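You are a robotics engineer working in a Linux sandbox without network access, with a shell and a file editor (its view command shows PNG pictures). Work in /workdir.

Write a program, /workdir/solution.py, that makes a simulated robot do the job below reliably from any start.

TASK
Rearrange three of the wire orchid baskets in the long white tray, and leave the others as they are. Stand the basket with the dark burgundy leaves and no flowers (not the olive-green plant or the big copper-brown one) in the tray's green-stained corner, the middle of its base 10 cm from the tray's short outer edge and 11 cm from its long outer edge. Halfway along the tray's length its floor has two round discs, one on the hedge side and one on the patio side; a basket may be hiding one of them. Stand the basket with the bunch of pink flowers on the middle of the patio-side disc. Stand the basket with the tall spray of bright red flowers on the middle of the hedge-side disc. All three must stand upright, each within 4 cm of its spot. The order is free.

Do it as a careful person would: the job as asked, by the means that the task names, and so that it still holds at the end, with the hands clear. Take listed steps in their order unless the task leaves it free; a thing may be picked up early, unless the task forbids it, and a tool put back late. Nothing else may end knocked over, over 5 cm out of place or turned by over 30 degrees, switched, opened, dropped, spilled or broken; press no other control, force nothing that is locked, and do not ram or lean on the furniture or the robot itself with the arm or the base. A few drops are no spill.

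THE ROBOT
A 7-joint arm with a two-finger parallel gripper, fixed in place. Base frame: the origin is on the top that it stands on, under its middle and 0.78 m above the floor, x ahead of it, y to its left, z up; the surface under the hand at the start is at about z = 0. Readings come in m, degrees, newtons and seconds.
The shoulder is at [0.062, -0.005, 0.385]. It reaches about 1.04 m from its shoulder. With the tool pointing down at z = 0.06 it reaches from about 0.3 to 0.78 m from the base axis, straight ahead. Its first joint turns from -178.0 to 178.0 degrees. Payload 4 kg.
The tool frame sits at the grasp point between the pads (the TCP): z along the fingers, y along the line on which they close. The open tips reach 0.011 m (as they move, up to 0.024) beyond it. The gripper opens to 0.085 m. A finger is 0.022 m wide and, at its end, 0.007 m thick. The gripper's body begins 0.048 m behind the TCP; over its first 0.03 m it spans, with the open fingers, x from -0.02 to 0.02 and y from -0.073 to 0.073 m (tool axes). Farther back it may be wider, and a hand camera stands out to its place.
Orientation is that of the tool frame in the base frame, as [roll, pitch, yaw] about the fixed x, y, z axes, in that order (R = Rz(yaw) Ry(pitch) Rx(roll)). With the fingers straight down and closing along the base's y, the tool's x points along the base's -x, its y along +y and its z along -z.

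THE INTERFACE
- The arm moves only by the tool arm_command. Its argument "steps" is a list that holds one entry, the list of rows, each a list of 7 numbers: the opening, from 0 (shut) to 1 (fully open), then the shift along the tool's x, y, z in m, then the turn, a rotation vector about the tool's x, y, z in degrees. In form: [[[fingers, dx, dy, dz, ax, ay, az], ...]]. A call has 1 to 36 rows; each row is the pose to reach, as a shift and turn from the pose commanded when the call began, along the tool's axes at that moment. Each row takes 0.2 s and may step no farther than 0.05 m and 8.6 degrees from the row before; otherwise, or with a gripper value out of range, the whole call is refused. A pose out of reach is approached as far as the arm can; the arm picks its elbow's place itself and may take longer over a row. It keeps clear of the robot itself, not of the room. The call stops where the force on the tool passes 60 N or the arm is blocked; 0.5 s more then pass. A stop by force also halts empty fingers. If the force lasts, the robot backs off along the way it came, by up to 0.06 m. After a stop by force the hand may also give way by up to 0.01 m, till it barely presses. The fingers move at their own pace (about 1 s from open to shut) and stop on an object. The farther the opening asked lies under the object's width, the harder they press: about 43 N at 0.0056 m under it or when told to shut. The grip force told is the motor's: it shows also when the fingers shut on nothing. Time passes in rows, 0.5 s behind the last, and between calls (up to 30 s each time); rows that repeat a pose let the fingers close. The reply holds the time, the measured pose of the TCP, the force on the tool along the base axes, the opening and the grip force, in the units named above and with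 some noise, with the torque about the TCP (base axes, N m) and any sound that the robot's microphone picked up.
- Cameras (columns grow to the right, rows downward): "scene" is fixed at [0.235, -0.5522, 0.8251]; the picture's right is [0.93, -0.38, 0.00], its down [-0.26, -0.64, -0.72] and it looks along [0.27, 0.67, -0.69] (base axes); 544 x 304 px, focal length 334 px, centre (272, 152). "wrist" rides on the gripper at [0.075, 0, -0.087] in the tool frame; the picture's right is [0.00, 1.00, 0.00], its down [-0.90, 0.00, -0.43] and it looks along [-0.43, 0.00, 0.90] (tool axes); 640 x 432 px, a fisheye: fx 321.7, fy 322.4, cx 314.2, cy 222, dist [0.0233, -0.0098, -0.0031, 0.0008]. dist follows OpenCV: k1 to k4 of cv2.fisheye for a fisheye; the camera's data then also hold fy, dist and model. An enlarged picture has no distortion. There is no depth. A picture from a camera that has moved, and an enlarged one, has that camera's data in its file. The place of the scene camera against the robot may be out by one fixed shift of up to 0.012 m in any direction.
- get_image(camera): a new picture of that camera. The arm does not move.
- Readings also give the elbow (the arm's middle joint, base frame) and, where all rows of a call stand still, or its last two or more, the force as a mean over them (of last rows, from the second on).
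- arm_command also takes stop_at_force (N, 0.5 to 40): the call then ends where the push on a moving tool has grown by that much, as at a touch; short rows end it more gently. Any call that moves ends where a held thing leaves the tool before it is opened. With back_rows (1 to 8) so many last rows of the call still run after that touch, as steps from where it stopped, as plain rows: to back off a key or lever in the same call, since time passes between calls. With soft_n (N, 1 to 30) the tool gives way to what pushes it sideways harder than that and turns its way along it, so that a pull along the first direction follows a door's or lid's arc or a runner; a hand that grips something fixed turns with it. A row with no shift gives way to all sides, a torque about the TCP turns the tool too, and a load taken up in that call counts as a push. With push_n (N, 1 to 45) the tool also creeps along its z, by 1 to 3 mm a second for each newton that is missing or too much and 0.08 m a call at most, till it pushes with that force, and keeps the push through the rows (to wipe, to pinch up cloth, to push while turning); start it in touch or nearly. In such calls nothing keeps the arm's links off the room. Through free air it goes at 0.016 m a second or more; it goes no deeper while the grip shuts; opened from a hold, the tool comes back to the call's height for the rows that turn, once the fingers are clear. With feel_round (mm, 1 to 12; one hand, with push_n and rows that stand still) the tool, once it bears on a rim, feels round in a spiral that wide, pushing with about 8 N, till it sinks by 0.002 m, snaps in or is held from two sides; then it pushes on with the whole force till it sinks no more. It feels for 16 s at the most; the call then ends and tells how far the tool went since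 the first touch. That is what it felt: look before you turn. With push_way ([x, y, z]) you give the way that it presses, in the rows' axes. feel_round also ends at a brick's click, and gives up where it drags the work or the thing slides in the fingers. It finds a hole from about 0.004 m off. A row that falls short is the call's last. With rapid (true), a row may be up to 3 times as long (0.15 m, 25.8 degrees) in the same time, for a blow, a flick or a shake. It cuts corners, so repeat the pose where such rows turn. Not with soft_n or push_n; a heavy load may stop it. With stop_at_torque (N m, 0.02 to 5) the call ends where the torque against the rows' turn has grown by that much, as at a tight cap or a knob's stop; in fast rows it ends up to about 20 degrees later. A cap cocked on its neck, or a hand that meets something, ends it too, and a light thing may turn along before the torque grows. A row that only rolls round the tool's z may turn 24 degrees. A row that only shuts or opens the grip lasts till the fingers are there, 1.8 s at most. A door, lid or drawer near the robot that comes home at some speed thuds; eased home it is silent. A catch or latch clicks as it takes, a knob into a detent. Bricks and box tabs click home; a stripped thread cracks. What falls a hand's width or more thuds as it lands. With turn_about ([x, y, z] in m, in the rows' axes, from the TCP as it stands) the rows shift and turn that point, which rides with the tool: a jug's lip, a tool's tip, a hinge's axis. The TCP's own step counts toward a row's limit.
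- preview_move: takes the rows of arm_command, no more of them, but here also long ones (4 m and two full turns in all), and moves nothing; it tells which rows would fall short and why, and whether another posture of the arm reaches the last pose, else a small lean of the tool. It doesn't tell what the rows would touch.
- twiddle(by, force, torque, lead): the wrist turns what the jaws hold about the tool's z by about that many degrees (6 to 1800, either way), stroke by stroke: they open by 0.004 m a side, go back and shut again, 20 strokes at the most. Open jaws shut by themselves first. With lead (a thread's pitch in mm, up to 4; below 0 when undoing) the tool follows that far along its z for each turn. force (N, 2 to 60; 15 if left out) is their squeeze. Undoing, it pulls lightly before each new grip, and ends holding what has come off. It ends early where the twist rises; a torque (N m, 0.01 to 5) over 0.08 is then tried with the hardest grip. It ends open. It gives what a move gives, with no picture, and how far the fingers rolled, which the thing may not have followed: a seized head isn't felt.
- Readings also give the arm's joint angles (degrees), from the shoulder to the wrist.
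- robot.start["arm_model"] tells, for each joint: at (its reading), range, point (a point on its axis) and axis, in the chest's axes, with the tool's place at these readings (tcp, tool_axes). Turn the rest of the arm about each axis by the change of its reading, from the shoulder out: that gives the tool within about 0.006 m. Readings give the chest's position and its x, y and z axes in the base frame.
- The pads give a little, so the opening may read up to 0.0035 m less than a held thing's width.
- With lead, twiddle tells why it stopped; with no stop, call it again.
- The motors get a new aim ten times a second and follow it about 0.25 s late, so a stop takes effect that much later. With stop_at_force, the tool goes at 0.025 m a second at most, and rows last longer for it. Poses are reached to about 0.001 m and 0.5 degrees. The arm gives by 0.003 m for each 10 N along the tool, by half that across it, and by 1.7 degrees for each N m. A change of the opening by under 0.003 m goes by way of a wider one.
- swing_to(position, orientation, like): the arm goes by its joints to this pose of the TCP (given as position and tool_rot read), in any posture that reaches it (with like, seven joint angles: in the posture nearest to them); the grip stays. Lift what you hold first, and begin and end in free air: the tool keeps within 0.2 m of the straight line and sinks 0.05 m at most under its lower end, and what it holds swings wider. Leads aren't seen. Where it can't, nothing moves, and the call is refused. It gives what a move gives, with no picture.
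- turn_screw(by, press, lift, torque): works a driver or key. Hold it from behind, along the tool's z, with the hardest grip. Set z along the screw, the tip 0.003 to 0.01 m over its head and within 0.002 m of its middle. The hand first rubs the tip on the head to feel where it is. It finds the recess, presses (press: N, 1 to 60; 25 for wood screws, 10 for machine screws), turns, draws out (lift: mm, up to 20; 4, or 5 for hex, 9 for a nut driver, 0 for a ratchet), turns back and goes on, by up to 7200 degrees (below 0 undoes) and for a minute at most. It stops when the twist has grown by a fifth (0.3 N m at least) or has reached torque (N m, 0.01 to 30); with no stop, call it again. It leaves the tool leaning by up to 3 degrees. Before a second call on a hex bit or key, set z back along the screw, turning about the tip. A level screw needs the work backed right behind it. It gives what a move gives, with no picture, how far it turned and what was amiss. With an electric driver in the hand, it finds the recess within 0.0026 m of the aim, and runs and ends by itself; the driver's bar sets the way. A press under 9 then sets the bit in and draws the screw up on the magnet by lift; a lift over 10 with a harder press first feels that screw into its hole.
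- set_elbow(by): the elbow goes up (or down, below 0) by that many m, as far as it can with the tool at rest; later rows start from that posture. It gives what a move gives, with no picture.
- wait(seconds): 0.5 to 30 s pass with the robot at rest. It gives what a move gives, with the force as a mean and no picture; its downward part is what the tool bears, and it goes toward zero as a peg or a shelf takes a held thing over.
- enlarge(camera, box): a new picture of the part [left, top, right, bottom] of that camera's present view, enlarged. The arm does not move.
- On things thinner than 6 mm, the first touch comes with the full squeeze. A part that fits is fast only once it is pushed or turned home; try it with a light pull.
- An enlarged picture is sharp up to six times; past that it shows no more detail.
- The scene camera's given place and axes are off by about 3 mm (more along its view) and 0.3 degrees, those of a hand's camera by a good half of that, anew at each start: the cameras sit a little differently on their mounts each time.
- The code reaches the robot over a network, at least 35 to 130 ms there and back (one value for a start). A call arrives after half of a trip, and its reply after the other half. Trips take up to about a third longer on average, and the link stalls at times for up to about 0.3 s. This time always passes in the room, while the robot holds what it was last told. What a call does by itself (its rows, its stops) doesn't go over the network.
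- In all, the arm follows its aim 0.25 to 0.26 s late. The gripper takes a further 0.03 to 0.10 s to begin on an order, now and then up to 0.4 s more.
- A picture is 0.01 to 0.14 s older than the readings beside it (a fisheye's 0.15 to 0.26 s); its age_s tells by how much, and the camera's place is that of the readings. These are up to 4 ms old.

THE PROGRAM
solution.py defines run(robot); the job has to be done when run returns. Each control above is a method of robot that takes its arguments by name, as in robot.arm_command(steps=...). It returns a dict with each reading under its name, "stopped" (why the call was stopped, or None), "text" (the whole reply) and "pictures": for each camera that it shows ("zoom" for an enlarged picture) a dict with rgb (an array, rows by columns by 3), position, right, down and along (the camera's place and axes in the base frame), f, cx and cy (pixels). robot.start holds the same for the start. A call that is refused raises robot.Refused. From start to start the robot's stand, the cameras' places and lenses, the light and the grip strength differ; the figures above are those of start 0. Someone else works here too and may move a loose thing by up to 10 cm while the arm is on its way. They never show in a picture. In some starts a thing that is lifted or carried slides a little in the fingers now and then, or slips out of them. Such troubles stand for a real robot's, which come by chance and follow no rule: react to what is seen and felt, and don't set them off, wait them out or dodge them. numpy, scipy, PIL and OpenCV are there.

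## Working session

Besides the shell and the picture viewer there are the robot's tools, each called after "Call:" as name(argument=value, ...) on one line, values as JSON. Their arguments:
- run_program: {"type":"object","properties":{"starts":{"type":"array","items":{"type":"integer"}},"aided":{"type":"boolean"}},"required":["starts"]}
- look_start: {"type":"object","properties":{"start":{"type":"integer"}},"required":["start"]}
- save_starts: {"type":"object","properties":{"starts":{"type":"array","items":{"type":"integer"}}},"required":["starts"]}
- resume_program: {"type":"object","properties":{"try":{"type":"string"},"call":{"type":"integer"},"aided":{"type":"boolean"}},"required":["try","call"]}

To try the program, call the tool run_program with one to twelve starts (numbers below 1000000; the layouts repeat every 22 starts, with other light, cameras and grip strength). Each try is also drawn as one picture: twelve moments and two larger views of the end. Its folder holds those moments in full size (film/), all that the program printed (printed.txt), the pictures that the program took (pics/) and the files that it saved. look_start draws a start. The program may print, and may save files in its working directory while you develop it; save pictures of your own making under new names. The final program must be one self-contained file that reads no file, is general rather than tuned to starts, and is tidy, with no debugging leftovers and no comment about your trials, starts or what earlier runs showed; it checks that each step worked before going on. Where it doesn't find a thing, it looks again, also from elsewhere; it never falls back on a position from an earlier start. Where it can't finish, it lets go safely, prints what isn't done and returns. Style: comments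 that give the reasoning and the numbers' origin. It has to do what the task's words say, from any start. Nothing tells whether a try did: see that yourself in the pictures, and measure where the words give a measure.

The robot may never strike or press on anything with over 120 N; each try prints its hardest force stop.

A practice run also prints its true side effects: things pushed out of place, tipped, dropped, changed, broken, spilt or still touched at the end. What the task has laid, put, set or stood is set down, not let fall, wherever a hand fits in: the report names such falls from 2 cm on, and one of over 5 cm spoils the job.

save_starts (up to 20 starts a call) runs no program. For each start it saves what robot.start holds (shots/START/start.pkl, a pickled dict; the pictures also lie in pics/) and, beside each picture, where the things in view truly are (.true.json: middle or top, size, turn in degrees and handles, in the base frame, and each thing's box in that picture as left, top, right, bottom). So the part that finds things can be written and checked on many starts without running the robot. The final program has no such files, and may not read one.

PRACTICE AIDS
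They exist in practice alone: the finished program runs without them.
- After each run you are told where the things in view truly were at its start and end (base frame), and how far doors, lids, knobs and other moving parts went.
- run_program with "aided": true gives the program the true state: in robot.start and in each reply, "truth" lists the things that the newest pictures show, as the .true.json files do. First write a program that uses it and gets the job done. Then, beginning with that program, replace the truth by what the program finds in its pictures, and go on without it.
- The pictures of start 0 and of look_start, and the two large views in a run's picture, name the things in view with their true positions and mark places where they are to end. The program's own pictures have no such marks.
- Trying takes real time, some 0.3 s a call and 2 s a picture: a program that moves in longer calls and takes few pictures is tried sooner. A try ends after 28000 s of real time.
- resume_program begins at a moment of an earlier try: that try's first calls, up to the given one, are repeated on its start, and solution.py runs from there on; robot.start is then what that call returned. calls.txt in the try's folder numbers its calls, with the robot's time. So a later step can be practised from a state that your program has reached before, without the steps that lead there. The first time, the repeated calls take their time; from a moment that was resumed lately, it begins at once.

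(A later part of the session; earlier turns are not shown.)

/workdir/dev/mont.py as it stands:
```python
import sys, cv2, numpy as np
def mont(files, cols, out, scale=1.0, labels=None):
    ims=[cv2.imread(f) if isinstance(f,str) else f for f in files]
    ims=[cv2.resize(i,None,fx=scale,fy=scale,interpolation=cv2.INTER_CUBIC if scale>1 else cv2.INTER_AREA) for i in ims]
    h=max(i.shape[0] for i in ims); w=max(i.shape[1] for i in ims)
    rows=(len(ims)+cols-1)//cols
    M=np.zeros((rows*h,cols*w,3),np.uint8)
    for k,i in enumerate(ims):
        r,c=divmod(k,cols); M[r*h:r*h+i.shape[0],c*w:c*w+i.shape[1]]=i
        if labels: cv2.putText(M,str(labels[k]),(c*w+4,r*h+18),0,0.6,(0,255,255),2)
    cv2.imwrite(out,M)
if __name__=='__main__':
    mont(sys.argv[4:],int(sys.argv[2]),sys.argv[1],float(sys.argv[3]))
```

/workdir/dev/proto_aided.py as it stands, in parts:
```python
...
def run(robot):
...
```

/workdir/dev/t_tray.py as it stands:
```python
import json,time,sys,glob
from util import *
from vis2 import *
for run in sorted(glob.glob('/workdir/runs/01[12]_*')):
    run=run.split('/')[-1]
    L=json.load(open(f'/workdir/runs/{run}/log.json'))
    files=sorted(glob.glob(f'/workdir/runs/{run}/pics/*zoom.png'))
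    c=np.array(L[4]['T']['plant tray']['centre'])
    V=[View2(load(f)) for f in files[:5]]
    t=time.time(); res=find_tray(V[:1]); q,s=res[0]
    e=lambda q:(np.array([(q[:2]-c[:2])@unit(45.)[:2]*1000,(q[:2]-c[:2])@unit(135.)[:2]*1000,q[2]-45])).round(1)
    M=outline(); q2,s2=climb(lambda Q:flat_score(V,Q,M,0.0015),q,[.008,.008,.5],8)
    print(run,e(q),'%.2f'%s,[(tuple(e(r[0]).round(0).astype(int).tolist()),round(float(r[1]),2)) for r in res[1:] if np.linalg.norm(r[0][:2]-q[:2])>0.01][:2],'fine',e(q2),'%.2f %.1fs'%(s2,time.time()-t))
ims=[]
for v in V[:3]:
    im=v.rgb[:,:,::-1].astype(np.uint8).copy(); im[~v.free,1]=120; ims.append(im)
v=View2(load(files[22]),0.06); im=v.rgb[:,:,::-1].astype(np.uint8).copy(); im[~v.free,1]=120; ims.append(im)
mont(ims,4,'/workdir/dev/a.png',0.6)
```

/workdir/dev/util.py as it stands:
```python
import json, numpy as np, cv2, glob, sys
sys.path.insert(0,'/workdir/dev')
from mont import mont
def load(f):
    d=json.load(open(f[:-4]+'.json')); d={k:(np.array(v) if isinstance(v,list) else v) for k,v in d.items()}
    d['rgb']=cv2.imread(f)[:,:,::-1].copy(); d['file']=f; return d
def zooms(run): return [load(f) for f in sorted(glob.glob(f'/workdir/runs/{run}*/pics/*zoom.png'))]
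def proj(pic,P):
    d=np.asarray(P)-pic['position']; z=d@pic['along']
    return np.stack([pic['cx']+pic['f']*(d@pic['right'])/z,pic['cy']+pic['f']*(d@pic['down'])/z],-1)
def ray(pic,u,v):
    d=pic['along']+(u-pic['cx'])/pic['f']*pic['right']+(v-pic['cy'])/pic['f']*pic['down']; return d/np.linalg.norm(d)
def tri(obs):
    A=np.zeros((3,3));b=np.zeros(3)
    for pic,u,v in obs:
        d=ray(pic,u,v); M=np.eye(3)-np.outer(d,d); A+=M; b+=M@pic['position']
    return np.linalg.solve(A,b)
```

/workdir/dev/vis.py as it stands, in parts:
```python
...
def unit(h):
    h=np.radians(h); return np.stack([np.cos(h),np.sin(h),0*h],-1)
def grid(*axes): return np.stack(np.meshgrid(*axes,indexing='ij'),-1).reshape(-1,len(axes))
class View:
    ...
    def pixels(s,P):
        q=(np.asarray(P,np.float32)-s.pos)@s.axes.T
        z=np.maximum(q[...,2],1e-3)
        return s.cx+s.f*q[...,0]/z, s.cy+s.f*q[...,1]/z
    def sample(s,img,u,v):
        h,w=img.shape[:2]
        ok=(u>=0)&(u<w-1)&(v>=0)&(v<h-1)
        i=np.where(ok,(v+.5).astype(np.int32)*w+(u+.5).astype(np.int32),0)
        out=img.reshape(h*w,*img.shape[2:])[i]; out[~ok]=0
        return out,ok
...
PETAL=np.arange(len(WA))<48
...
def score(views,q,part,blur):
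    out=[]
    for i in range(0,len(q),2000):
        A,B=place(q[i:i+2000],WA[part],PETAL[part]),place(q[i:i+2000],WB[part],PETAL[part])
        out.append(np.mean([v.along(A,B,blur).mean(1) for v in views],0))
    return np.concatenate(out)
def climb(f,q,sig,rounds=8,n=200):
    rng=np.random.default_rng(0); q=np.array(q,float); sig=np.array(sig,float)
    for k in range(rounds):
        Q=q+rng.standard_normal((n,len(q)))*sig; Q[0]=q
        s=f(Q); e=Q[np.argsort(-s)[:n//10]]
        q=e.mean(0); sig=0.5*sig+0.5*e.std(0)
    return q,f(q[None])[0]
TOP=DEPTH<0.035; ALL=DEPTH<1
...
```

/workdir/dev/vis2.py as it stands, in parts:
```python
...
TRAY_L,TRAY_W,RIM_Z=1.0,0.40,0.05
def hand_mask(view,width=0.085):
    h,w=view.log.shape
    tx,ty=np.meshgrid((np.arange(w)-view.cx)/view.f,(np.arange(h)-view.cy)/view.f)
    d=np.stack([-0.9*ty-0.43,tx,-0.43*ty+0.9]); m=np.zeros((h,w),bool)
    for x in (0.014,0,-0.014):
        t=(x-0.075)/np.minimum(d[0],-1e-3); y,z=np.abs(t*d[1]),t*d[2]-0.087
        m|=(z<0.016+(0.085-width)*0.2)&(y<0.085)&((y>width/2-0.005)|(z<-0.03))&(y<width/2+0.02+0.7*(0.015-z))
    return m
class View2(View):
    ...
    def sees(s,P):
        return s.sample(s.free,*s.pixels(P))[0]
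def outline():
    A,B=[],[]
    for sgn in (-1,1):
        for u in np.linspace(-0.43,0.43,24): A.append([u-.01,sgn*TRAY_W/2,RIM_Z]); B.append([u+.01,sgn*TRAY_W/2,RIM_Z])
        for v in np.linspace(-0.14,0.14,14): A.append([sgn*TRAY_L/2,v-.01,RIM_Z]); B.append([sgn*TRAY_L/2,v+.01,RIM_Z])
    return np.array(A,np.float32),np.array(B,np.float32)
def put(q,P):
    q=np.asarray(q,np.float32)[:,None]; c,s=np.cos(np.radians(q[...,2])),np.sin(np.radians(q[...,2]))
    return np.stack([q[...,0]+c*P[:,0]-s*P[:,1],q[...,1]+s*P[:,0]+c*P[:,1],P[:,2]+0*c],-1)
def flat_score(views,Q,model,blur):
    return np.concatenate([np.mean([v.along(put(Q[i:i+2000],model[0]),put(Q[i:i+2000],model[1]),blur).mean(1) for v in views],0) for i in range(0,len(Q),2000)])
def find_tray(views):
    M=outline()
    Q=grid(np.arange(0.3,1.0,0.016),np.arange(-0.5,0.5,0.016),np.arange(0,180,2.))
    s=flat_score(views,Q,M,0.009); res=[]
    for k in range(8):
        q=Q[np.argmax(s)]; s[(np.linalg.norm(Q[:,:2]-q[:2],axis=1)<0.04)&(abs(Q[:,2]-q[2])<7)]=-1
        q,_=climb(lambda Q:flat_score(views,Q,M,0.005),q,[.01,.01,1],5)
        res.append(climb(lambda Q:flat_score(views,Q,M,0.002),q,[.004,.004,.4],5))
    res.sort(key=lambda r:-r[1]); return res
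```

View /workdir/dev/a.png

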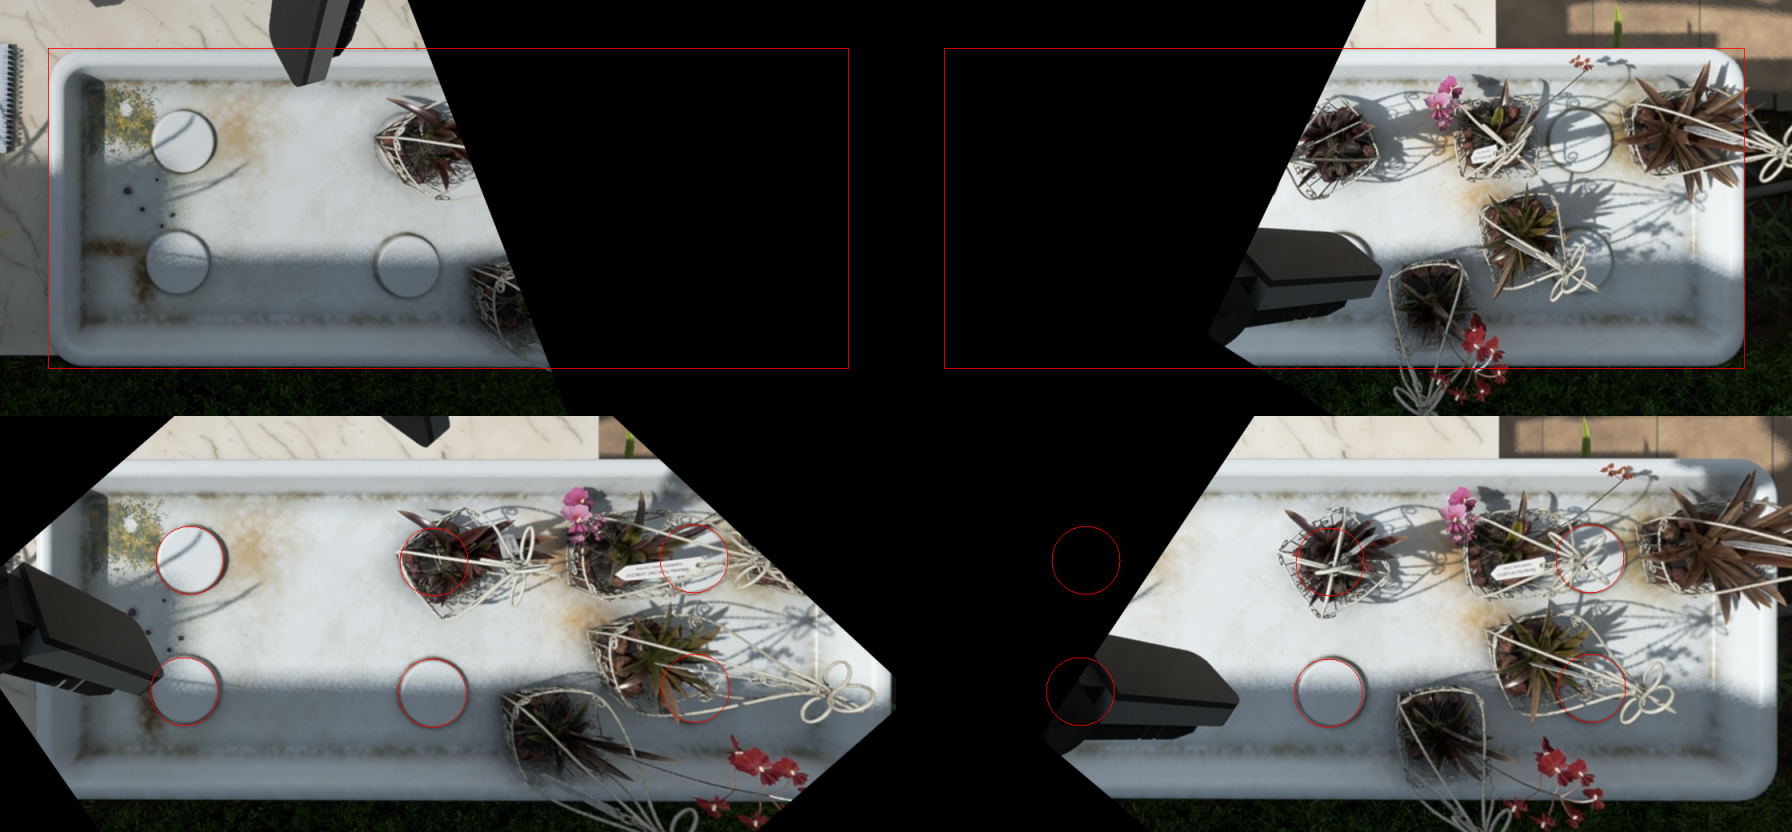

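```bash
cd /workdir/dev && python3 - <<'E'
s=open('vis2.py').read()
i=s.index('def outline'); j=s.index('def put')
s=s[:i]+'''def outline():
    r=0.05; P=[]
    for k,(su,sv) in enumerate(((1,1),(-1,1),(-1,-1),(1,-1))):
        P.append([su*(TRAY_L/2-r),sv*(TRAY_W/2-r),RIM_Z]+r*unit(90*k+np.linspace(0,90,5)))
    A,B=[],[]
    for k in range(4):
        side=np.linspace(P[k][-1],P[(k+1)%4][0],17 if k%2==0 else 13)
        for c in (P[k],side): A.append(c[:-1]); B.append(c[1:])
    A,B=np.vstack(A),np.vstack(B)
    return A.astype(np.float32),B.astype(np.float32)
'''+s[j:]
i=s.index('def find_tray')
s=s[:i]+'''def whiteness(v):
    lo,hi=v.rgb.min(2),v.rgb.max(2)
    return ((lo>0.2*np.percentile(lo,97))&(lo>0.62*hi)).astype(np.float32)
def find_tray(views):
    M=outline(); W=[whiteness(v) for v in views]; inner=(M[0]*[0.96,0.9,1]).astype(np.float32)[::2]
    def f(Q,blur):
        w=np.mean([np.where(v.sees(put(Q,inner)),v.sample(m,*v.pixels(put(Q,inner)))[0],0.7).mean(1) for v,m in zip(views,W)],0)
        s=np.zeros(len(Q)); k=w>min(0.7,w.max()-0.1)
        s[k]=flat_score(views,Q[k],M,blur)+w[k]
        return s
    Q=grid(np.arange(0.3,1.0,0.016),np.arange(-0.5,0.5,0.016),np.arange(0,180,2.))
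    s=np.concatenate([f(Q[i:i+20000],0.009) for i in range(0,len(Q),20000)]); res=[]
    for k in range(8):
        q=Q[np.argmax(s)]; s[(np.linalg.norm(Q[:,:2]-q[:2],axis=1)<0.04)&(abs(Q[:,2]-q[2])<7)]=-1
        q,_=climb(lambda Q:f(Q,0.005),q,[.01,.01,1],5)
        res.append(climb(lambda Q:f(Q,0.002),q,[.004,.004,.4],5))
    res.sort(key=lambda r:-r[1]); return res
'''
open('vis2.py','w').write(s)
s=open('t_tray.py').read()
s=s.replace("c=np.array(L[4]['T']['plant tray']['centre'])","c=np.array([(0.736,0.121),(0.666,0.05),(0.701,0.085)][int(run.split('start')[1])%3])").replace("from vis2 import *","from vis2 import *\nnp.set_printoptions(suppress=True)")
open('t_tray.py','w').write(s)
E
python3 t_tray.py
```

```text
011_start2 [9.9 1.1 0.1] 1.28 [((220, 3, 0), 1.18), ((-52, 2, 0), 1.17)] fine [3.  2.  0.3] 0.35 2.6s
011_start3 [ 8.2 -0.5  0.4] 1.41 [((219, -2, 0), 1.2), ((276, 0, 0), 1.18)] fine [ 6.6 -0.5 -0. ] 0.34 2.9s
011_start4 [ 4.7 -1.2  0.6] 1.30 [((277, -2, 0), 1.21), ((326, 0, 0), 1.17)] fine [ 6.9 -1.2  0.2] 0.34 2.3s
011_start5 [ 9.3 -1.4  0. ] 1.31 [((274, 0, 0), 1.17), ((-52, -1, 0), 1.15)] fine [4.8 0.  0.3] 0.32 2.5s
011_start6 [ 4.  -2.8  0.2] 1.38 [((277, -1, 0), 1.19), ((-82, -2, 0), 1.19)] fine [ 3.8 -1.7  0.2] 0.36 4.2s
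011_start7 [-0.5 -0.2  0.3] 1.27 [((274, -2, 0), 1.2), ((-54, -1, 0), 1.14)] fine [ 2.8 -0.3  0.1] 0.34 4.3s
012_start10 [ 7.1 -1.7  0.6] 1.26 [((277, -2, 0), 1.2), ((-51, -2, 0), 1.14)] fine [ 8.8 -1.2  0.2] 0.33 4.8s
012_start11 [ 6.1 -1.5  0.1] 1.29 [((260, 0, 0), 1.15), ((-122, -2, 0), 1.13)] fine [ 6.5 -1.2  0.1] 0.33 4.8s
012_start12 [3.  2.6 0.4] 1.32 [((266, 3, 0), 1.17), ((-84, 2, 0), 1.15)] fine [0.5 1.9 0.1] 0.34 4.6s
012_start13 [ 1.8 -1.   0.6] 1.29 [((274, -1, 0), 1.23), ((330, 0, 0), 1.16)] fine [ 1.3 -1.   0.1] 0.35 5.3s
012_start8 [ 8.5 -2.5  0. ] 1.33 [((267, -2, 0), 1.17), ((-51, -2, 0), 1.17)] fine [ 8.3 -2.6  0.1] 0.35 4.5s
012_start9 [ 6.7 -1.8  0. ] 1.35 [((216, -2, 0), 1.17), ((276, -2, 0), 1.16)] fine [ 5.2 -2.3  0. ] 0.35 4.9s
```

View /workdir/dev/a.png

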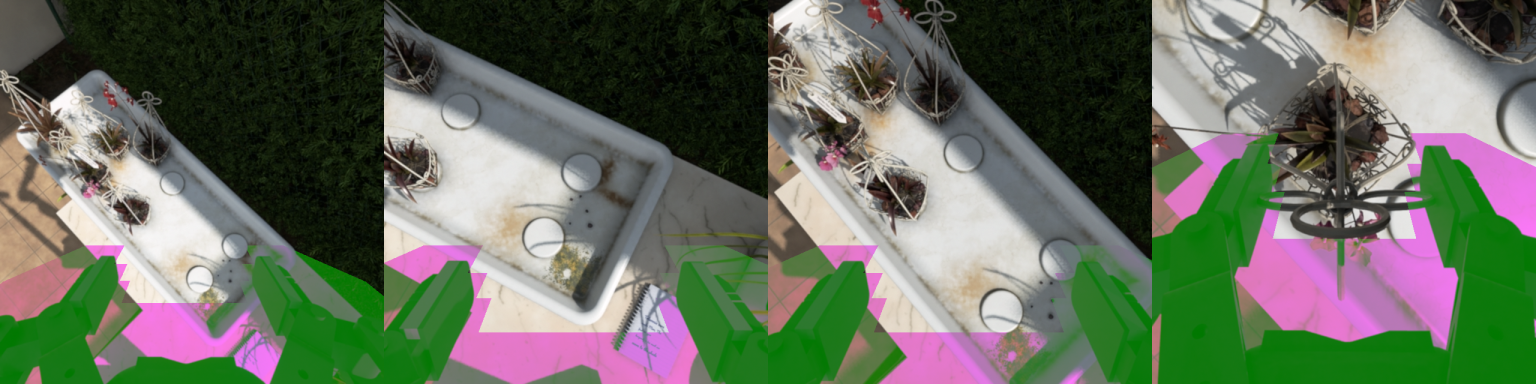

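```bash
cd /workdir/dev && python3 - <<'E'
s=open('vis2.py').read()
s=s.replace("(z<-0.03))","(z<-0.055))")
s=s.replace("""    A,B=np.vstack(A),np.vstack(B)
    return A.astype""","""    for d in DISCS:
        c=np.r_[d,DISC_TOP]+0.043*unit(np.arange(0,361,30.)); A.append(c[:-1]); B.append(c[1:])
    A,B=np.vstack(A),np.vstack(B)
    return A.astype""")
s=s.replace("def outline","DISCS=[(-0.018,0.078),(-0.020,-0.086),(-0.323,0.080),(-0.33,-0.084),(0.307,0.082),(0.309,-0.08)]\ndef outline")
s=s.replace("inner=(M[0]*[0.96,0.9,1]).astype(np.float32)[::2]","inner=(M[0][:72]*[0.96,0.9,1]).astype(np.float32)[::3]").replace("np.arange(0,180,2.)","np.arange(0,360,2.)")
s+='''
def search_baskets(views,tray):
    G=grid(np.arange(-0.46,0.46,0.005),np.arange(-0.17,0.17,0.005))
    P=put(tray[None],np.c_[G,0*G[:,0]+0.232])[0]
    n=np.sum([v.sees(P) for v in views],0)
    best=np.full(len(P),-1.); byaw=np.zeros(len(P))
    for yaw in range(0,90,10):
        Q=np.c_[P,np.full(len(P),yaw),np.zeros((len(P),4)),np.full(len(P),0.03)]
        s=score(views,Q,TOP,0.0025)*len(views)/np.maximum(n,2)
        byaw[s>best]=yaw; best=np.maximum(best,s)
    res=[]
    for k in range(12):
        i=np.argmax(best); s0=best[i]; q=np.r_[P[i],byaw[i],0,0,0,0,0.03]; best[np.linalg.norm(P-P[i],axis=1)<0.03]=-1
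        V=[v for v in views if v.sees(q[None,:3])[0]]
        q,_=climb(lambda Q:score(V,Q,TOP,0.0016),q,[.002,.002,.003,4,.01,.01,0,0,0],rounds=5)
        r=np.arange(-0.05,0.051,0.004); G=grid(r,r); Q2=np.tile(q,(len(G),1)); Q2[:,4:6]=G
        q=Q2[np.argmax(score(V,Q2,~PETAL,0.002))]
        q,s=climb(lambda Q:score(V,Q,ALL,0.0014),q,[.001,.001,.001,2,.002,.002,0,0,.001],rounds=5)
        res.append((q,s,s0,len(V)))
    return res
'''
open('vis2.py','w').write(s)
E
python3 t_tray.py | cut -c1-150
cat > t_search.py <<'E'
import json,time,sys,glob
from util import *
from vis2 import *
np.set_printoptions(suppress=True)
for run in sorted(glob.glob('/workdir/runs/01[12]_*'))[::3]:
    run=run.split('/')[-1]
    L=json.load(open(f'/workdir/runs/{run}/log.json'))
    files=sorted(glob.glob(f'/workdir/runs/{run}/pics/*zoom.png'))
    c=np.array([(0.736,0.121),(0.666,0.05),(0.701,0.085)][int(run.split('start')[1])%3])
    for fs in (files[1:5],files[-4:]):
        V=[View2(load(f)) for f in fs]; t=time.time()
        res=search_baskets(V,np.r_[c,45]); res.sort(key=lambda r:-r[1])
        print(run,'%.1fs'%(time.time()-t),' '.join('(%.0f,%.0f,z%.0f s%.2f/%.2f n%d)'%((q[:2]+q[4:6]-c)@unit(45.)[:2]*1000,(q[:2]+q[4:6]-c)@unit(135.)[:2]*1000,q[2]*1000,s,s0,n) for q,s,s0,n in res[:8]))
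E
python3 t_search.py
```

```text
011_start2 [ 6.9  1.1 -0.1] 1.37 [((-18, 0, 179), 1.25), ((287, 2, 181), 1.17)] fine [2.3 2.8 0.2] 0.35 10.3s
011_start3 [-0.9 -0.6  0.3] 1.46 [((-21, -2, 180), 1.24), ((283, 0, 180), 1.17)] fine [ 0.7 -0.9  0.1] 0.31 14.3s
011_start4 [ 4.9 -2.2 -0. ] 1.35 [((287, -2, 180), 1.17), ((311, -4, 0), 1.15)] fine [1.1 0.  0.1] 0.34 9.0s
011_start5 [ 4.6 -0.4  0.2] 1.35 [((-12, -2, 180), 1.2), ((289, 0, 181), 1.15)] fine [4.  0.1 0.2] 0.33 8.5s
011_start6 [-1.7 -3.8 -0.5] 1.42 [((-21, -3, 180), 1.21), ((282, -2, 180), 1.17)] fine [-1.9 -1.4  0.1] 0.36 10.8s
011_start7 [ 3.6 -2.5  0.3] 1.34 [((285, 0, 180), 1.15), ((309, -2, 0), 1.15)] fine [ 0.8  0.1 -0.1] 0.33 6.4s
012_start10 [ 4.8 -1.3 -0. ] 1.34 [((-19, -1, 180), 1.19), ((288, -1, 181), 1.16)] fine [ 2.9 -0.8  0.2] 0.32 9.0s
012_start11 [ 4.5 -0.5 -0. ] 1.40 [((-19, -3, 179), 1.18), ((284, -2, 180), 1.16)] fine [ 0.9 -0.5  0. ] 0.34 10.1s
012_start12 [-4.9  0.7 -0.8] 1.38 [((-26, 0, 179), 1.24), ((-2, 44, 7), 1.17)] fine [-4.1  2.4 -0. ] 0.33 9.3s
012_start13 [ 2.2 -0.5  0. ] 1.37 [((-18, 0, 180), 1.21), ((309, -1, 0), 1.15)] fine [ 1.2 -1.   0. ] 0.35 9.9s
012_start8 [ 3.  -2.6  0.1] 1.43 [((-16, -4, 180), 1.26), ((288, -3, 180), 1.17)] fine [ 1.2 -2.2  0. ] 0.34 9.8s
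012_start9 [-2.1 -4.5 -0.7] 1.37 [((-23, -4, 180), 1.24), ((1, 40, 6), 1.18)] fine [-1.9 -1.5 -0.1] 0.33 12.7s
011_start2 12.5s (109,-113,z237 s0.61/0.53 n3) (405,100,z232 s0.58/0.54 n2) (-15,81,z246 s0.53/0.64 n2) (222,-32,z238 s0.51/0.35 n3) (187,92,z238 s0.40/0.32 n3) (430,54,z233 s0.37/0.32 n2) (374,46,z233 s0.37/0.39 n2) (192,198,z237 s0.36/0.33 n2)
011_start2 4.7s (-408,87,z229 s0.68/0.41 n1) (407,98,z233 s0.63/0.60 n2) (-19,-86,z236 s0.60/0.47 n3) (225,-36,z230 s0.54/0.42 n3) (-10,80,z236 s0.54/0.57 n2) (381,43,z232 s0.37/0.39 n2) (435,16,z233 s0.34/0.39 n2) (129,197,z238 s0.33/0.32 n2)
011_start5 6.5s (411,98,z234 s0.61/0.59 n2) (112,-114,z238 s0.60/0.54 n3) (-10,78,z244 s0.57/0.69 n2) (224,-34,z237 s0.51/0.35 n3) (191,89,z239 s0.45/0.34 n3) (430,51,z239 s0.41/0.33 n2) (375,43,z230 s0.38/0.36 n2) (433,17,z232 s0.36/0.37 n2)
011_start5 6.1s (-413,84,z227 s0.68/0.41 n1) (411,96,z229 s0.61/0.57 n2) (-28,-92,z231 s0.59/0.53 n3) (-12,78,z233 s0.55/0.56 n2) (227,-37,z228 s0.53/0.44 n3) (428,49,z233 s0.37/0.36 n2) (276,195,z232 s0.36/0.31 n2) (377,42,z234 s0.36/0.36 n2)
012_start10 6.1s (407,97,z231 s0.63/0.62 n2) (110,-120,z233 s0.59/0.55 n3) (-17,78,z243 s0.55/0.63 n2) (223,-37,z233 s0.53/0.44 n3) (190,88,z228 s0.49/0.44 n2) (325,29,z232 s0.38/0.37 n2) (193,186,z237 s0.32/0.34 n2) (493,122,z233 s0.32/0.35 n2)
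012_start10 7.3s (-410,88,z230 s0.69/0.41 n1) (404,97,z235 s0.65/0.61 n2) (-18,-92,z236 s0.57/0.53 n2) (223,-36,z232 s0.55/0.44 n3) (12,74,z240 s0.52/0.40 n3) (382,42,z231 s0.39/0.38 n2) (431,15,z234 s0.34/0.41 n2) (22,138,z233 s0.32/0.38 n2)
012_start13 6.4s (403,96,z232 s0.63/0.58 n2) (109,-120,z232 s0.62/0.57 n3) (-17,79,z242 s0.57/0.65 n2) (222,-37,z233 s0.53/0.42 n3) (189,87,z227 s0.50/0.40 n2) (375,42,z231 s0.40/0.35 n2) (191,195,z235 s0.35/0.35 n2) (428,15,z235 s0.32/0.40 n2)
012_start13 6.4s (-411,84,z229 s0.70/0.41 n1) (407,99,z235 s0.63/0.57 n2) (-18,-91,z233 s0.62/0.58 n2) (223,-36,z231 s0.54/0.42 n3) (-11,77,z230 s0.53/0.50 n2) (379,42,z234 s0.37/0.39 n2) (488,124,z236 s0.36/0.30 n2) (432,14,z234 s0.35/0.41 n2)
```

```bash
cd /workdir/dev && cat >> vis2.py <<'E'
def dark_map(views,tray):
    us,vs=np.arange(-0.47,0.47,0.004),np.arange(-0.17,0.17,0.004)
    G=grid(us,vs); P=put(tray[None],np.c_[G,0*G[:,0]+0.045])[0]
    D=[]
    for v in views:
        b=v.rgb[...,2]; dark=(b<0.3*np.percentile(b,97)).astype(np.float32)
        D.append(np.where(v.sees(P),v.sample(dark,*v.pixels(P))[0],np.nan))
    D=np.nan_to_num(np.fmin.reduce(D)).reshape(len(us),len(vs)).astype(np.float32)
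    return P,D,cv2.GaussianBlur(D,(0,0),0.02/0.004,borderType=cv2.BORDER_CONSTANT)
E
cat > t_dark.py <<'E'
import json,time,sys,glob
from util import *
from vis2 import *
np.set_printoptions(suppress=True); ims=[]
for run in sorted(glob.glob('/workdir/runs/01[12]_*')):
    run=run.split('/')[-1]
    files=sorted(glob.glob(f'/workdir/runs/{run}/pics/*zoom.png'))
    c=np.array([(0.736,0.121),(0.666,0.05),(0.701,0.085)][int(run.split('start')[1])%3])
    for fs in (files[1:5],files[-4:]):
        V=[View2(load(f)) for f in fs]
        P,D,S=dark_map(V,np.r_[c,45]); ims.append(cv2.cvtColor((D.T[::-1]*255).astype(np.uint8),cv2.COLOR_GRAY2BGR)); s=S.ravel().copy(); o=''
        for k in range(7):
            i=np.argmax(s); o+=' (%.0f,%.0f %.2f)'%((P[i,:2]-c)@unit(45.)[:2]*1000,(P[i,:2]-c)@unit(135.)[:2]*1000,s[i]); s[np.linalg.norm(P-P[i],axis=1)<0.08]=0
        print(run,o)
mont(ims,4,'/workdir/dev/a.png',1.6)
E
python3 t_dark.py
```

```text
011_start2  (418,98 0.78) (114,-126 0.74) (234,-18 0.55) (186,106 0.43) (-426,-54 0.40) (-2,70 0.31) (-442,146 0.29)
011_start2  (418,90 0.82) (-18,-98 0.67) (-406,106 0.59) (230,-22 0.55) (-426,-54 0.40) (6,90 0.36) (-450,38 0.28)
011_start3  (106,-130 0.75) (426,90 0.69) (226,-22 0.56) (178,98 0.47) (-438,-54 0.42) (-454,138 0.40) (-14,74 0.36)
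011_start3  (414,86 0.79) (-34,-98 0.67) (-414,98 0.60) (226,-22 0.54) (-434,-54 0.43) (-6,90 0.39) (-458,166 0.27)
011_start4  (410,90 0.83) (114,-122 0.81) (230,-22 0.57) (182,98 0.49) (-426,-54 0.40) (-10,94 0.35) (-442,146 0.23)
011_start4  (414,90 0.84) (-30,-98 0.67) (-406,98 0.60) (230,-22 0.57) (-430,-54 0.41) (-2,86 0.35) (-450,30 0.29)
011_start5  (114,-126 0.75) (422,94 0.75) (234,-18 0.55) (190,102 0.45) (-430,-54 0.39) (-10,94 0.31) (-442,146 0.29)
011_start5  (418,90 0.83) (-22,-98 0.67) (-410,102 0.59) (226,-26 0.56) (-430,-54 0.41) (-2,86 0.38) (-454,34 0.27)
011_start6  (106,-130 0.77) (426,82 0.71) (226,-22 0.56) (178,98 0.45) (-402,-66 0.40) (-14,86 0.37) (-450,142 0.35)
011_start6  (414,86 0.81) (-38,-102 0.70) (-422,102 0.59) (226,-22 0.56) (-434,-54 0.42) (-10,90 0.37) (-374,-110 0.27)
011_start7  (410,90 0.83) (114,-118 0.79) (230,-22 0.60) (186,98 0.46) (-398,-62 0.43) (-6,90 0.36) (-442,142 0.27)
011_start7  (410,90 0.82) (-26,-94 0.73) (226,-22 0.61) (-418,102 0.60) (-430,-54 0.44) (-2,82 0.39) (-454,30 0.31)
012_start10  (414,90 0.84) (114,-122 0.82) (230,-22 0.56) (182,98 0.45) (-426,-54 0.40) (-10,94 0.36) (-442,142 0.27)
012_start10  (414,90 0.82) (-22,-102 0.68) (-402,102 0.60) (230,-18 0.56) (18,90 0.50) (-430,-50 0.40) (-370,-106 0.28)
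012_start11  (418,90 0.81) (110,-130 0.75) (230,-22 0.53) (178,98 0.44) (-426,-54 0.38) (-14,94 0.33) (-442,142 0.29)
012_start11  (414,86 0.82) (-30,-98 0.67) (-410,106 0.58) (230,-18 0.56) (-434,-50 0.40) (-2,86 0.37) (-374,-106 0.28)
012_start12  (102,-130 0.71) (426,86 0.68) (226,-18 0.51) (170,98 0.40) (-450,142 0.37) (-434,-50 0.36) (-10,70 0.30)
012_start12  (414,90 0.82) (-26,-94 0.68) (-418,106 0.58) (226,-18 0.52) (-434,-50 0.40) (-6,90 0.38) (-374,-106 0.27)
012_start13  (410,90 0.84) (114,-122 0.81) (230,-26 0.59) (182,98 0.46) (-430,-54 0.41) (-14,94 0.37) (-442,142 0.28)
012_start13  (410,90 0.82) (-14,-98 0.67) (-410,98 0.61) (230,-18 0.60) (-426,-54 0.42) (2,86 0.35) (-446,26 0.30)
012_start8  (418,94 0.79) (114,-130 0.78) (230,-26 0.60) (182,98 0.46) (-430,-58 0.39) (-10,90 0.39) (-442,138 0.30)
012_start8  (418,90 0.83) (-18,-102 0.66) (-410,102 0.61) (230,-26 0.55) (-434,-54 0.42) (-2,86 0.37) (-374,-110 0.30)
012_start9  (106,-130 0.71) (430,78 0.64) (226,-22 0.51) (174,98 0.43) (-434,-54 0.38) (-446,142 0.35) (-14,94 0.31)
012_start9  (414,86 0.80) (-18,-98 0.63) (-418,106 0.57) (226,-22 0.48) (-434,-50 0.40) (-2,86 0.37) (-374,-106 0.27)
```

View /workdir/dev/a.png

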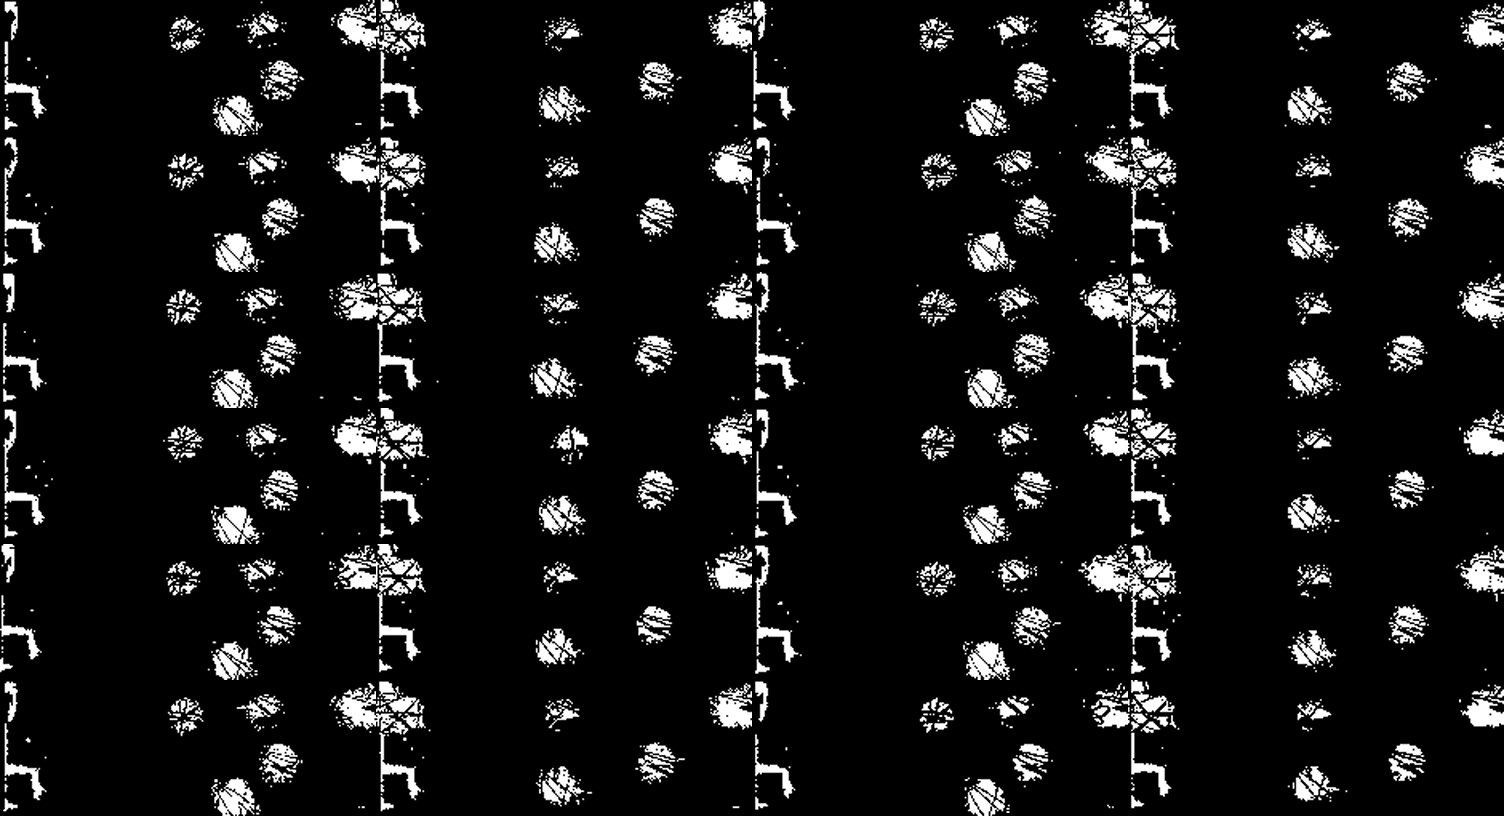

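```bash
cd /workdir/dev && cat > t_col.py <<'E'
import json,time,sys,glob
from util import *
from vis2 import *
np.set_printoptions(suppress=True); ims=[]
B0={'burg':(-0.018,0.078),'red':(0.106,-0.12),'pink':(0.186,0.087),'olive':(0.219,-0.034),'copper':(0.406,0.097)}
B1=dict(B0,burg=(-0.411,0.086),red=(-0.02,-0.09),pink=(-0.018,0.078))
def balanced(v):
    rgb=v.rgb; lo=rgb.min(2); m=(lo>np.percentile(lo,70))&(rgb.max(2)<245)&(lo>0.7*rgb.max(2))
    w=np.median(rgb[m],0); return cv2.GaussianBlur(rgb,(0,0),0.8)*w.mean()/w/np.percentile(lo,97),w
rows=[]
for run in sorted(glob.glob('/workdir/runs/01[12]_*')):
    run=run.split('/')[-1]
    files=sorted(glob.glob(f'/workdir/runs/{run}/pics/*zoom.png'))
    c=np.array([(0.736,0.121),(0.666,0.05),(0.701,0.085)][int(run.split('start')[1])%3])
    for fs,B in ((files[1:5],B0),(files[-4:],B1)):
        V=[View2(load(f)) for f in fs]; Wb=[balanced(v) for v in V]; o=''
        for n,(u,w) in B.items():
            p=put(np.r_[c,45][None],np.array([[u,w,0.075]]))[0,0]
            G=grid(np.arange(-.05,.05,.001),np.arange(-.05,.05,.001)); G=G[np.hypot(*G.T)<0.045]; P=p+np.c_[G,0*G[:,0]]
            px=np.vstack([v.sample(b[0],*v.pixels(P))[0][v.sees(P)] for v,b in zip(V,Wb)])
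            px=px[(px[:,2]<0.3)&(px.max(1)>0.08)]
            a=np.log(px[:,0]/px[:,1]); b=np.log((px[:,2]+1e-3)/px[:,1])
            green=((b<-0.3)&(a<-0.5*b)).mean(); mar=((a>0.15)&(b>-0.4*a)).mean(); cop=((a>0.2)&(b<-0.6*a)&(a>-0.7*b)).mean()
            o+=' %s g%.2f m%.2f c%.2f'%(n[:3],green,mar,cop)
            if run in('011_start5','011_start7','011_start6') and B is B0 or (run=='011_start7'):
                H=np.histogram2d(-b,a,bins=50,range=[[-0.3,1.2],[-0.3,1.2]])[0]; im=cv2.applyColorMap((np.sqrt(H/H.max())*255).astype(np.uint8),cv2.COLORMAP_JET); im[10,:]=255; im[:,10]=255; ims.append(im)
        print(run[-7:],o,Wb[1][1].round())
mont(ims,5,'/workdir/dev/a.png',4)
E
python3 t_col.py
```

```text
_start2  bur g0.03 m0.40 c0.06 red g0.06 m0.13 c0.06 pin g0.24 m0.14 c0.09 oli g0.49 m0.06 c0.13 cop g0.03 m0.06 c0.68 [229. 223. 207.]
_start2  bur g0.02 m0.42 c0.04 red g0.09 m0.17 c0.11 pin g0.20 m0.19 c0.06 oli g0.48 m0.07 c0.10 cop g0.03 m0.09 c0.64 [229. 222. 206.]
_start3  bur g0.03 m0.42 c0.04 red g0.05 m0.08 c0.03 pin g0.23 m0.14 c0.06 oli g0.49 m0.06 c0.07 cop g0.04 m0.07 c0.47 [211. 218. 210.]
_start3  bur g0.01 m0.38 c0.03 red g0.08 m0.19 c0.09 pin g0.20 m0.16 c0.05 oli g0.49 m0.06 c0.07 cop g0.04 m0.06 c0.54 [192. 197. 190.]
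_start4  bur g0.03 m0.45 c0.04 red g0.06 m0.12 c0.03 pin g0.23 m0.15 c0.08 oli g0.50 m0.07 c0.10 cop g0.02 m0.07 c0.64 [209. 210. 201.]
_start4  bur g0.01 m0.37 c0.04 red g0.07 m0.25 c0.08 pin g0.21 m0.18 c0.05 oli g0.49 m0.08 c0.10 cop g0.02 m0.08 c0.63 [196. 197. 188.]
_start5  bur g0.04 m0.40 c0.06 red g0.06 m0.14 c0.04 pin g0.22 m0.17 c0.08 oli g0.47 m0.08 c0.12 cop g0.02 m0.10 c0.61 [222. 218. 209.]
_start5  bur g0.01 m0.42 c0.04 red g0.08 m0.20 c0.10 pin g0.20 m0.18 c0.06 oli g0.48 m0.09 c0.09 cop g0.02 m0.11 c0.61 [231. 226. 212.]
_start6  bur g0.03 m0.45 c0.05 red g0.07 m0.12 c0.04 pin g0.24 m0.14 c0.08 oli g0.50 m0.07 c0.11 cop g0.04 m0.05 c0.66 [192. 189. 178.]
_start6  bur g0.02 m0.41 c0.04 red g0.08 m0.24 c0.11 pin g0.20 m0.19 c0.07 oli g0.49 m0.07 c0.09 cop g0.04 m0.06 c0.64 [199. 195. 184.]
_start7  bur g0.03 m0.47 c0.07 red g0.09 m0.12 c0.08 pin g0.24 m0.16 c0.12 oli g0.51 m0.05 c0.14 cop g0.02 m0.07 c0.67 [227. 205. 184.]
_start7  bur g0.01 m0.41 c0.09 red g0.11 m0.18 c0.16 pin g0.21 m0.20 c0.09 oli g0.51 m0.06 c0.12 cop g0.02 m0.06 c0.70 [219. 197. 177.]
start10  bur g0.03 m0.40 c0.06 red g0.06 m0.12 c0.05 pin g0.24 m0.13 c0.07 oli g0.50 m0.07 c0.10 cop g0.03 m0.07 c0.60 [204. 208. 201.]
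start10  bur g0.01 m0.42 c0.05 red g0.09 m0.19 c0.09 pin g0.19 m0.19 c0.05 oli g0.48 m0.08 c0.09 cop g0.03 m0.09 c0.64 [195. 199. 193.]
start11  bur g0.03 m0.40 c0.07 red g0.06 m0.12 c0.05 pin g0.24 m0.13 c0.08 oli g0.50 m0.05 c0.12 cop g0.03 m0.06 c0.65 [211. 209. 199.]
start11  bur g0.02 m0.41 c0.03 red g0.09 m0.19 c0.09 pin g0.22 m0.17 c0.07 oli g0.48 m0.07 c0.08 cop g0.02 m0.09 c0.61 [209. 206. 196.]
start12  bur g0.04 m0.44 c0.06 red g0.06 m0.12 c0.05 pin g0.26 m0.14 c0.07 oli g0.52 m0.05 c0.11 cop g0.04 m0.06 c0.67 [225. 218. 200.]
start12  bur g0.02 m0.41 c0.05 red g0.10 m0.19 c0.13 pin g0.21 m0.16 c0.08 oli g0.51 m0.05 c0.10 cop g0.04 m0.05 c0.66 [227. 219. 201.]
start13  bur g0.03 m0.43 c0.03 red g0.04 m0.11 c0.01 pin g0.22 m0.13 c0.05 oli g0.47 m0.09 c0.07 cop g0.03 m0.12 c0.44 [214. 216. 210.]
start13  bur g0.01 m0.39 c0.03 red g0.08 m0.17 c0.09 pin g0.18 m0.20 c0.04 oli g0.47 m0.09 c0.09 cop g0.02 m0.10 c0.60 [207. 209. 203.]
_start8  bur g0.03 m0.44 c0.04 red g0.06 m0.12 c0.04 pin g0.23 m0.16 c0.07 oli g0.49 m0.07 c0.11 cop g0.02 m0.08 c0.62 [210. 210. 200.]
_start8  bur g0.02 m0.40 c0.03 red g0.08 m0.17 c0.09 pin g0.19 m0.19 c0.05 oli g0.47 m0.09 c0.09 cop g0.02 m0.11 c0.59 [210. 209. 199.]
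_start9  bur g0.03 m0.45 c0.05 red g0.05 m0.14 c0.04 pin g0.24 m0.15 c0.07 oli g0.49 m0.05 c0.11 cop g0.03 m0.05 c0.67 [216. 212. 199.]
_start9  bur g0.02 m0.42 c0.03 red g0.08 m0.19 c0.12 pin g0.21 m0.18 c0.07 oli g0.45 m0.06 c0.09 cop g0.03 m0.06 c0.65 [219. 214. 202.]
```

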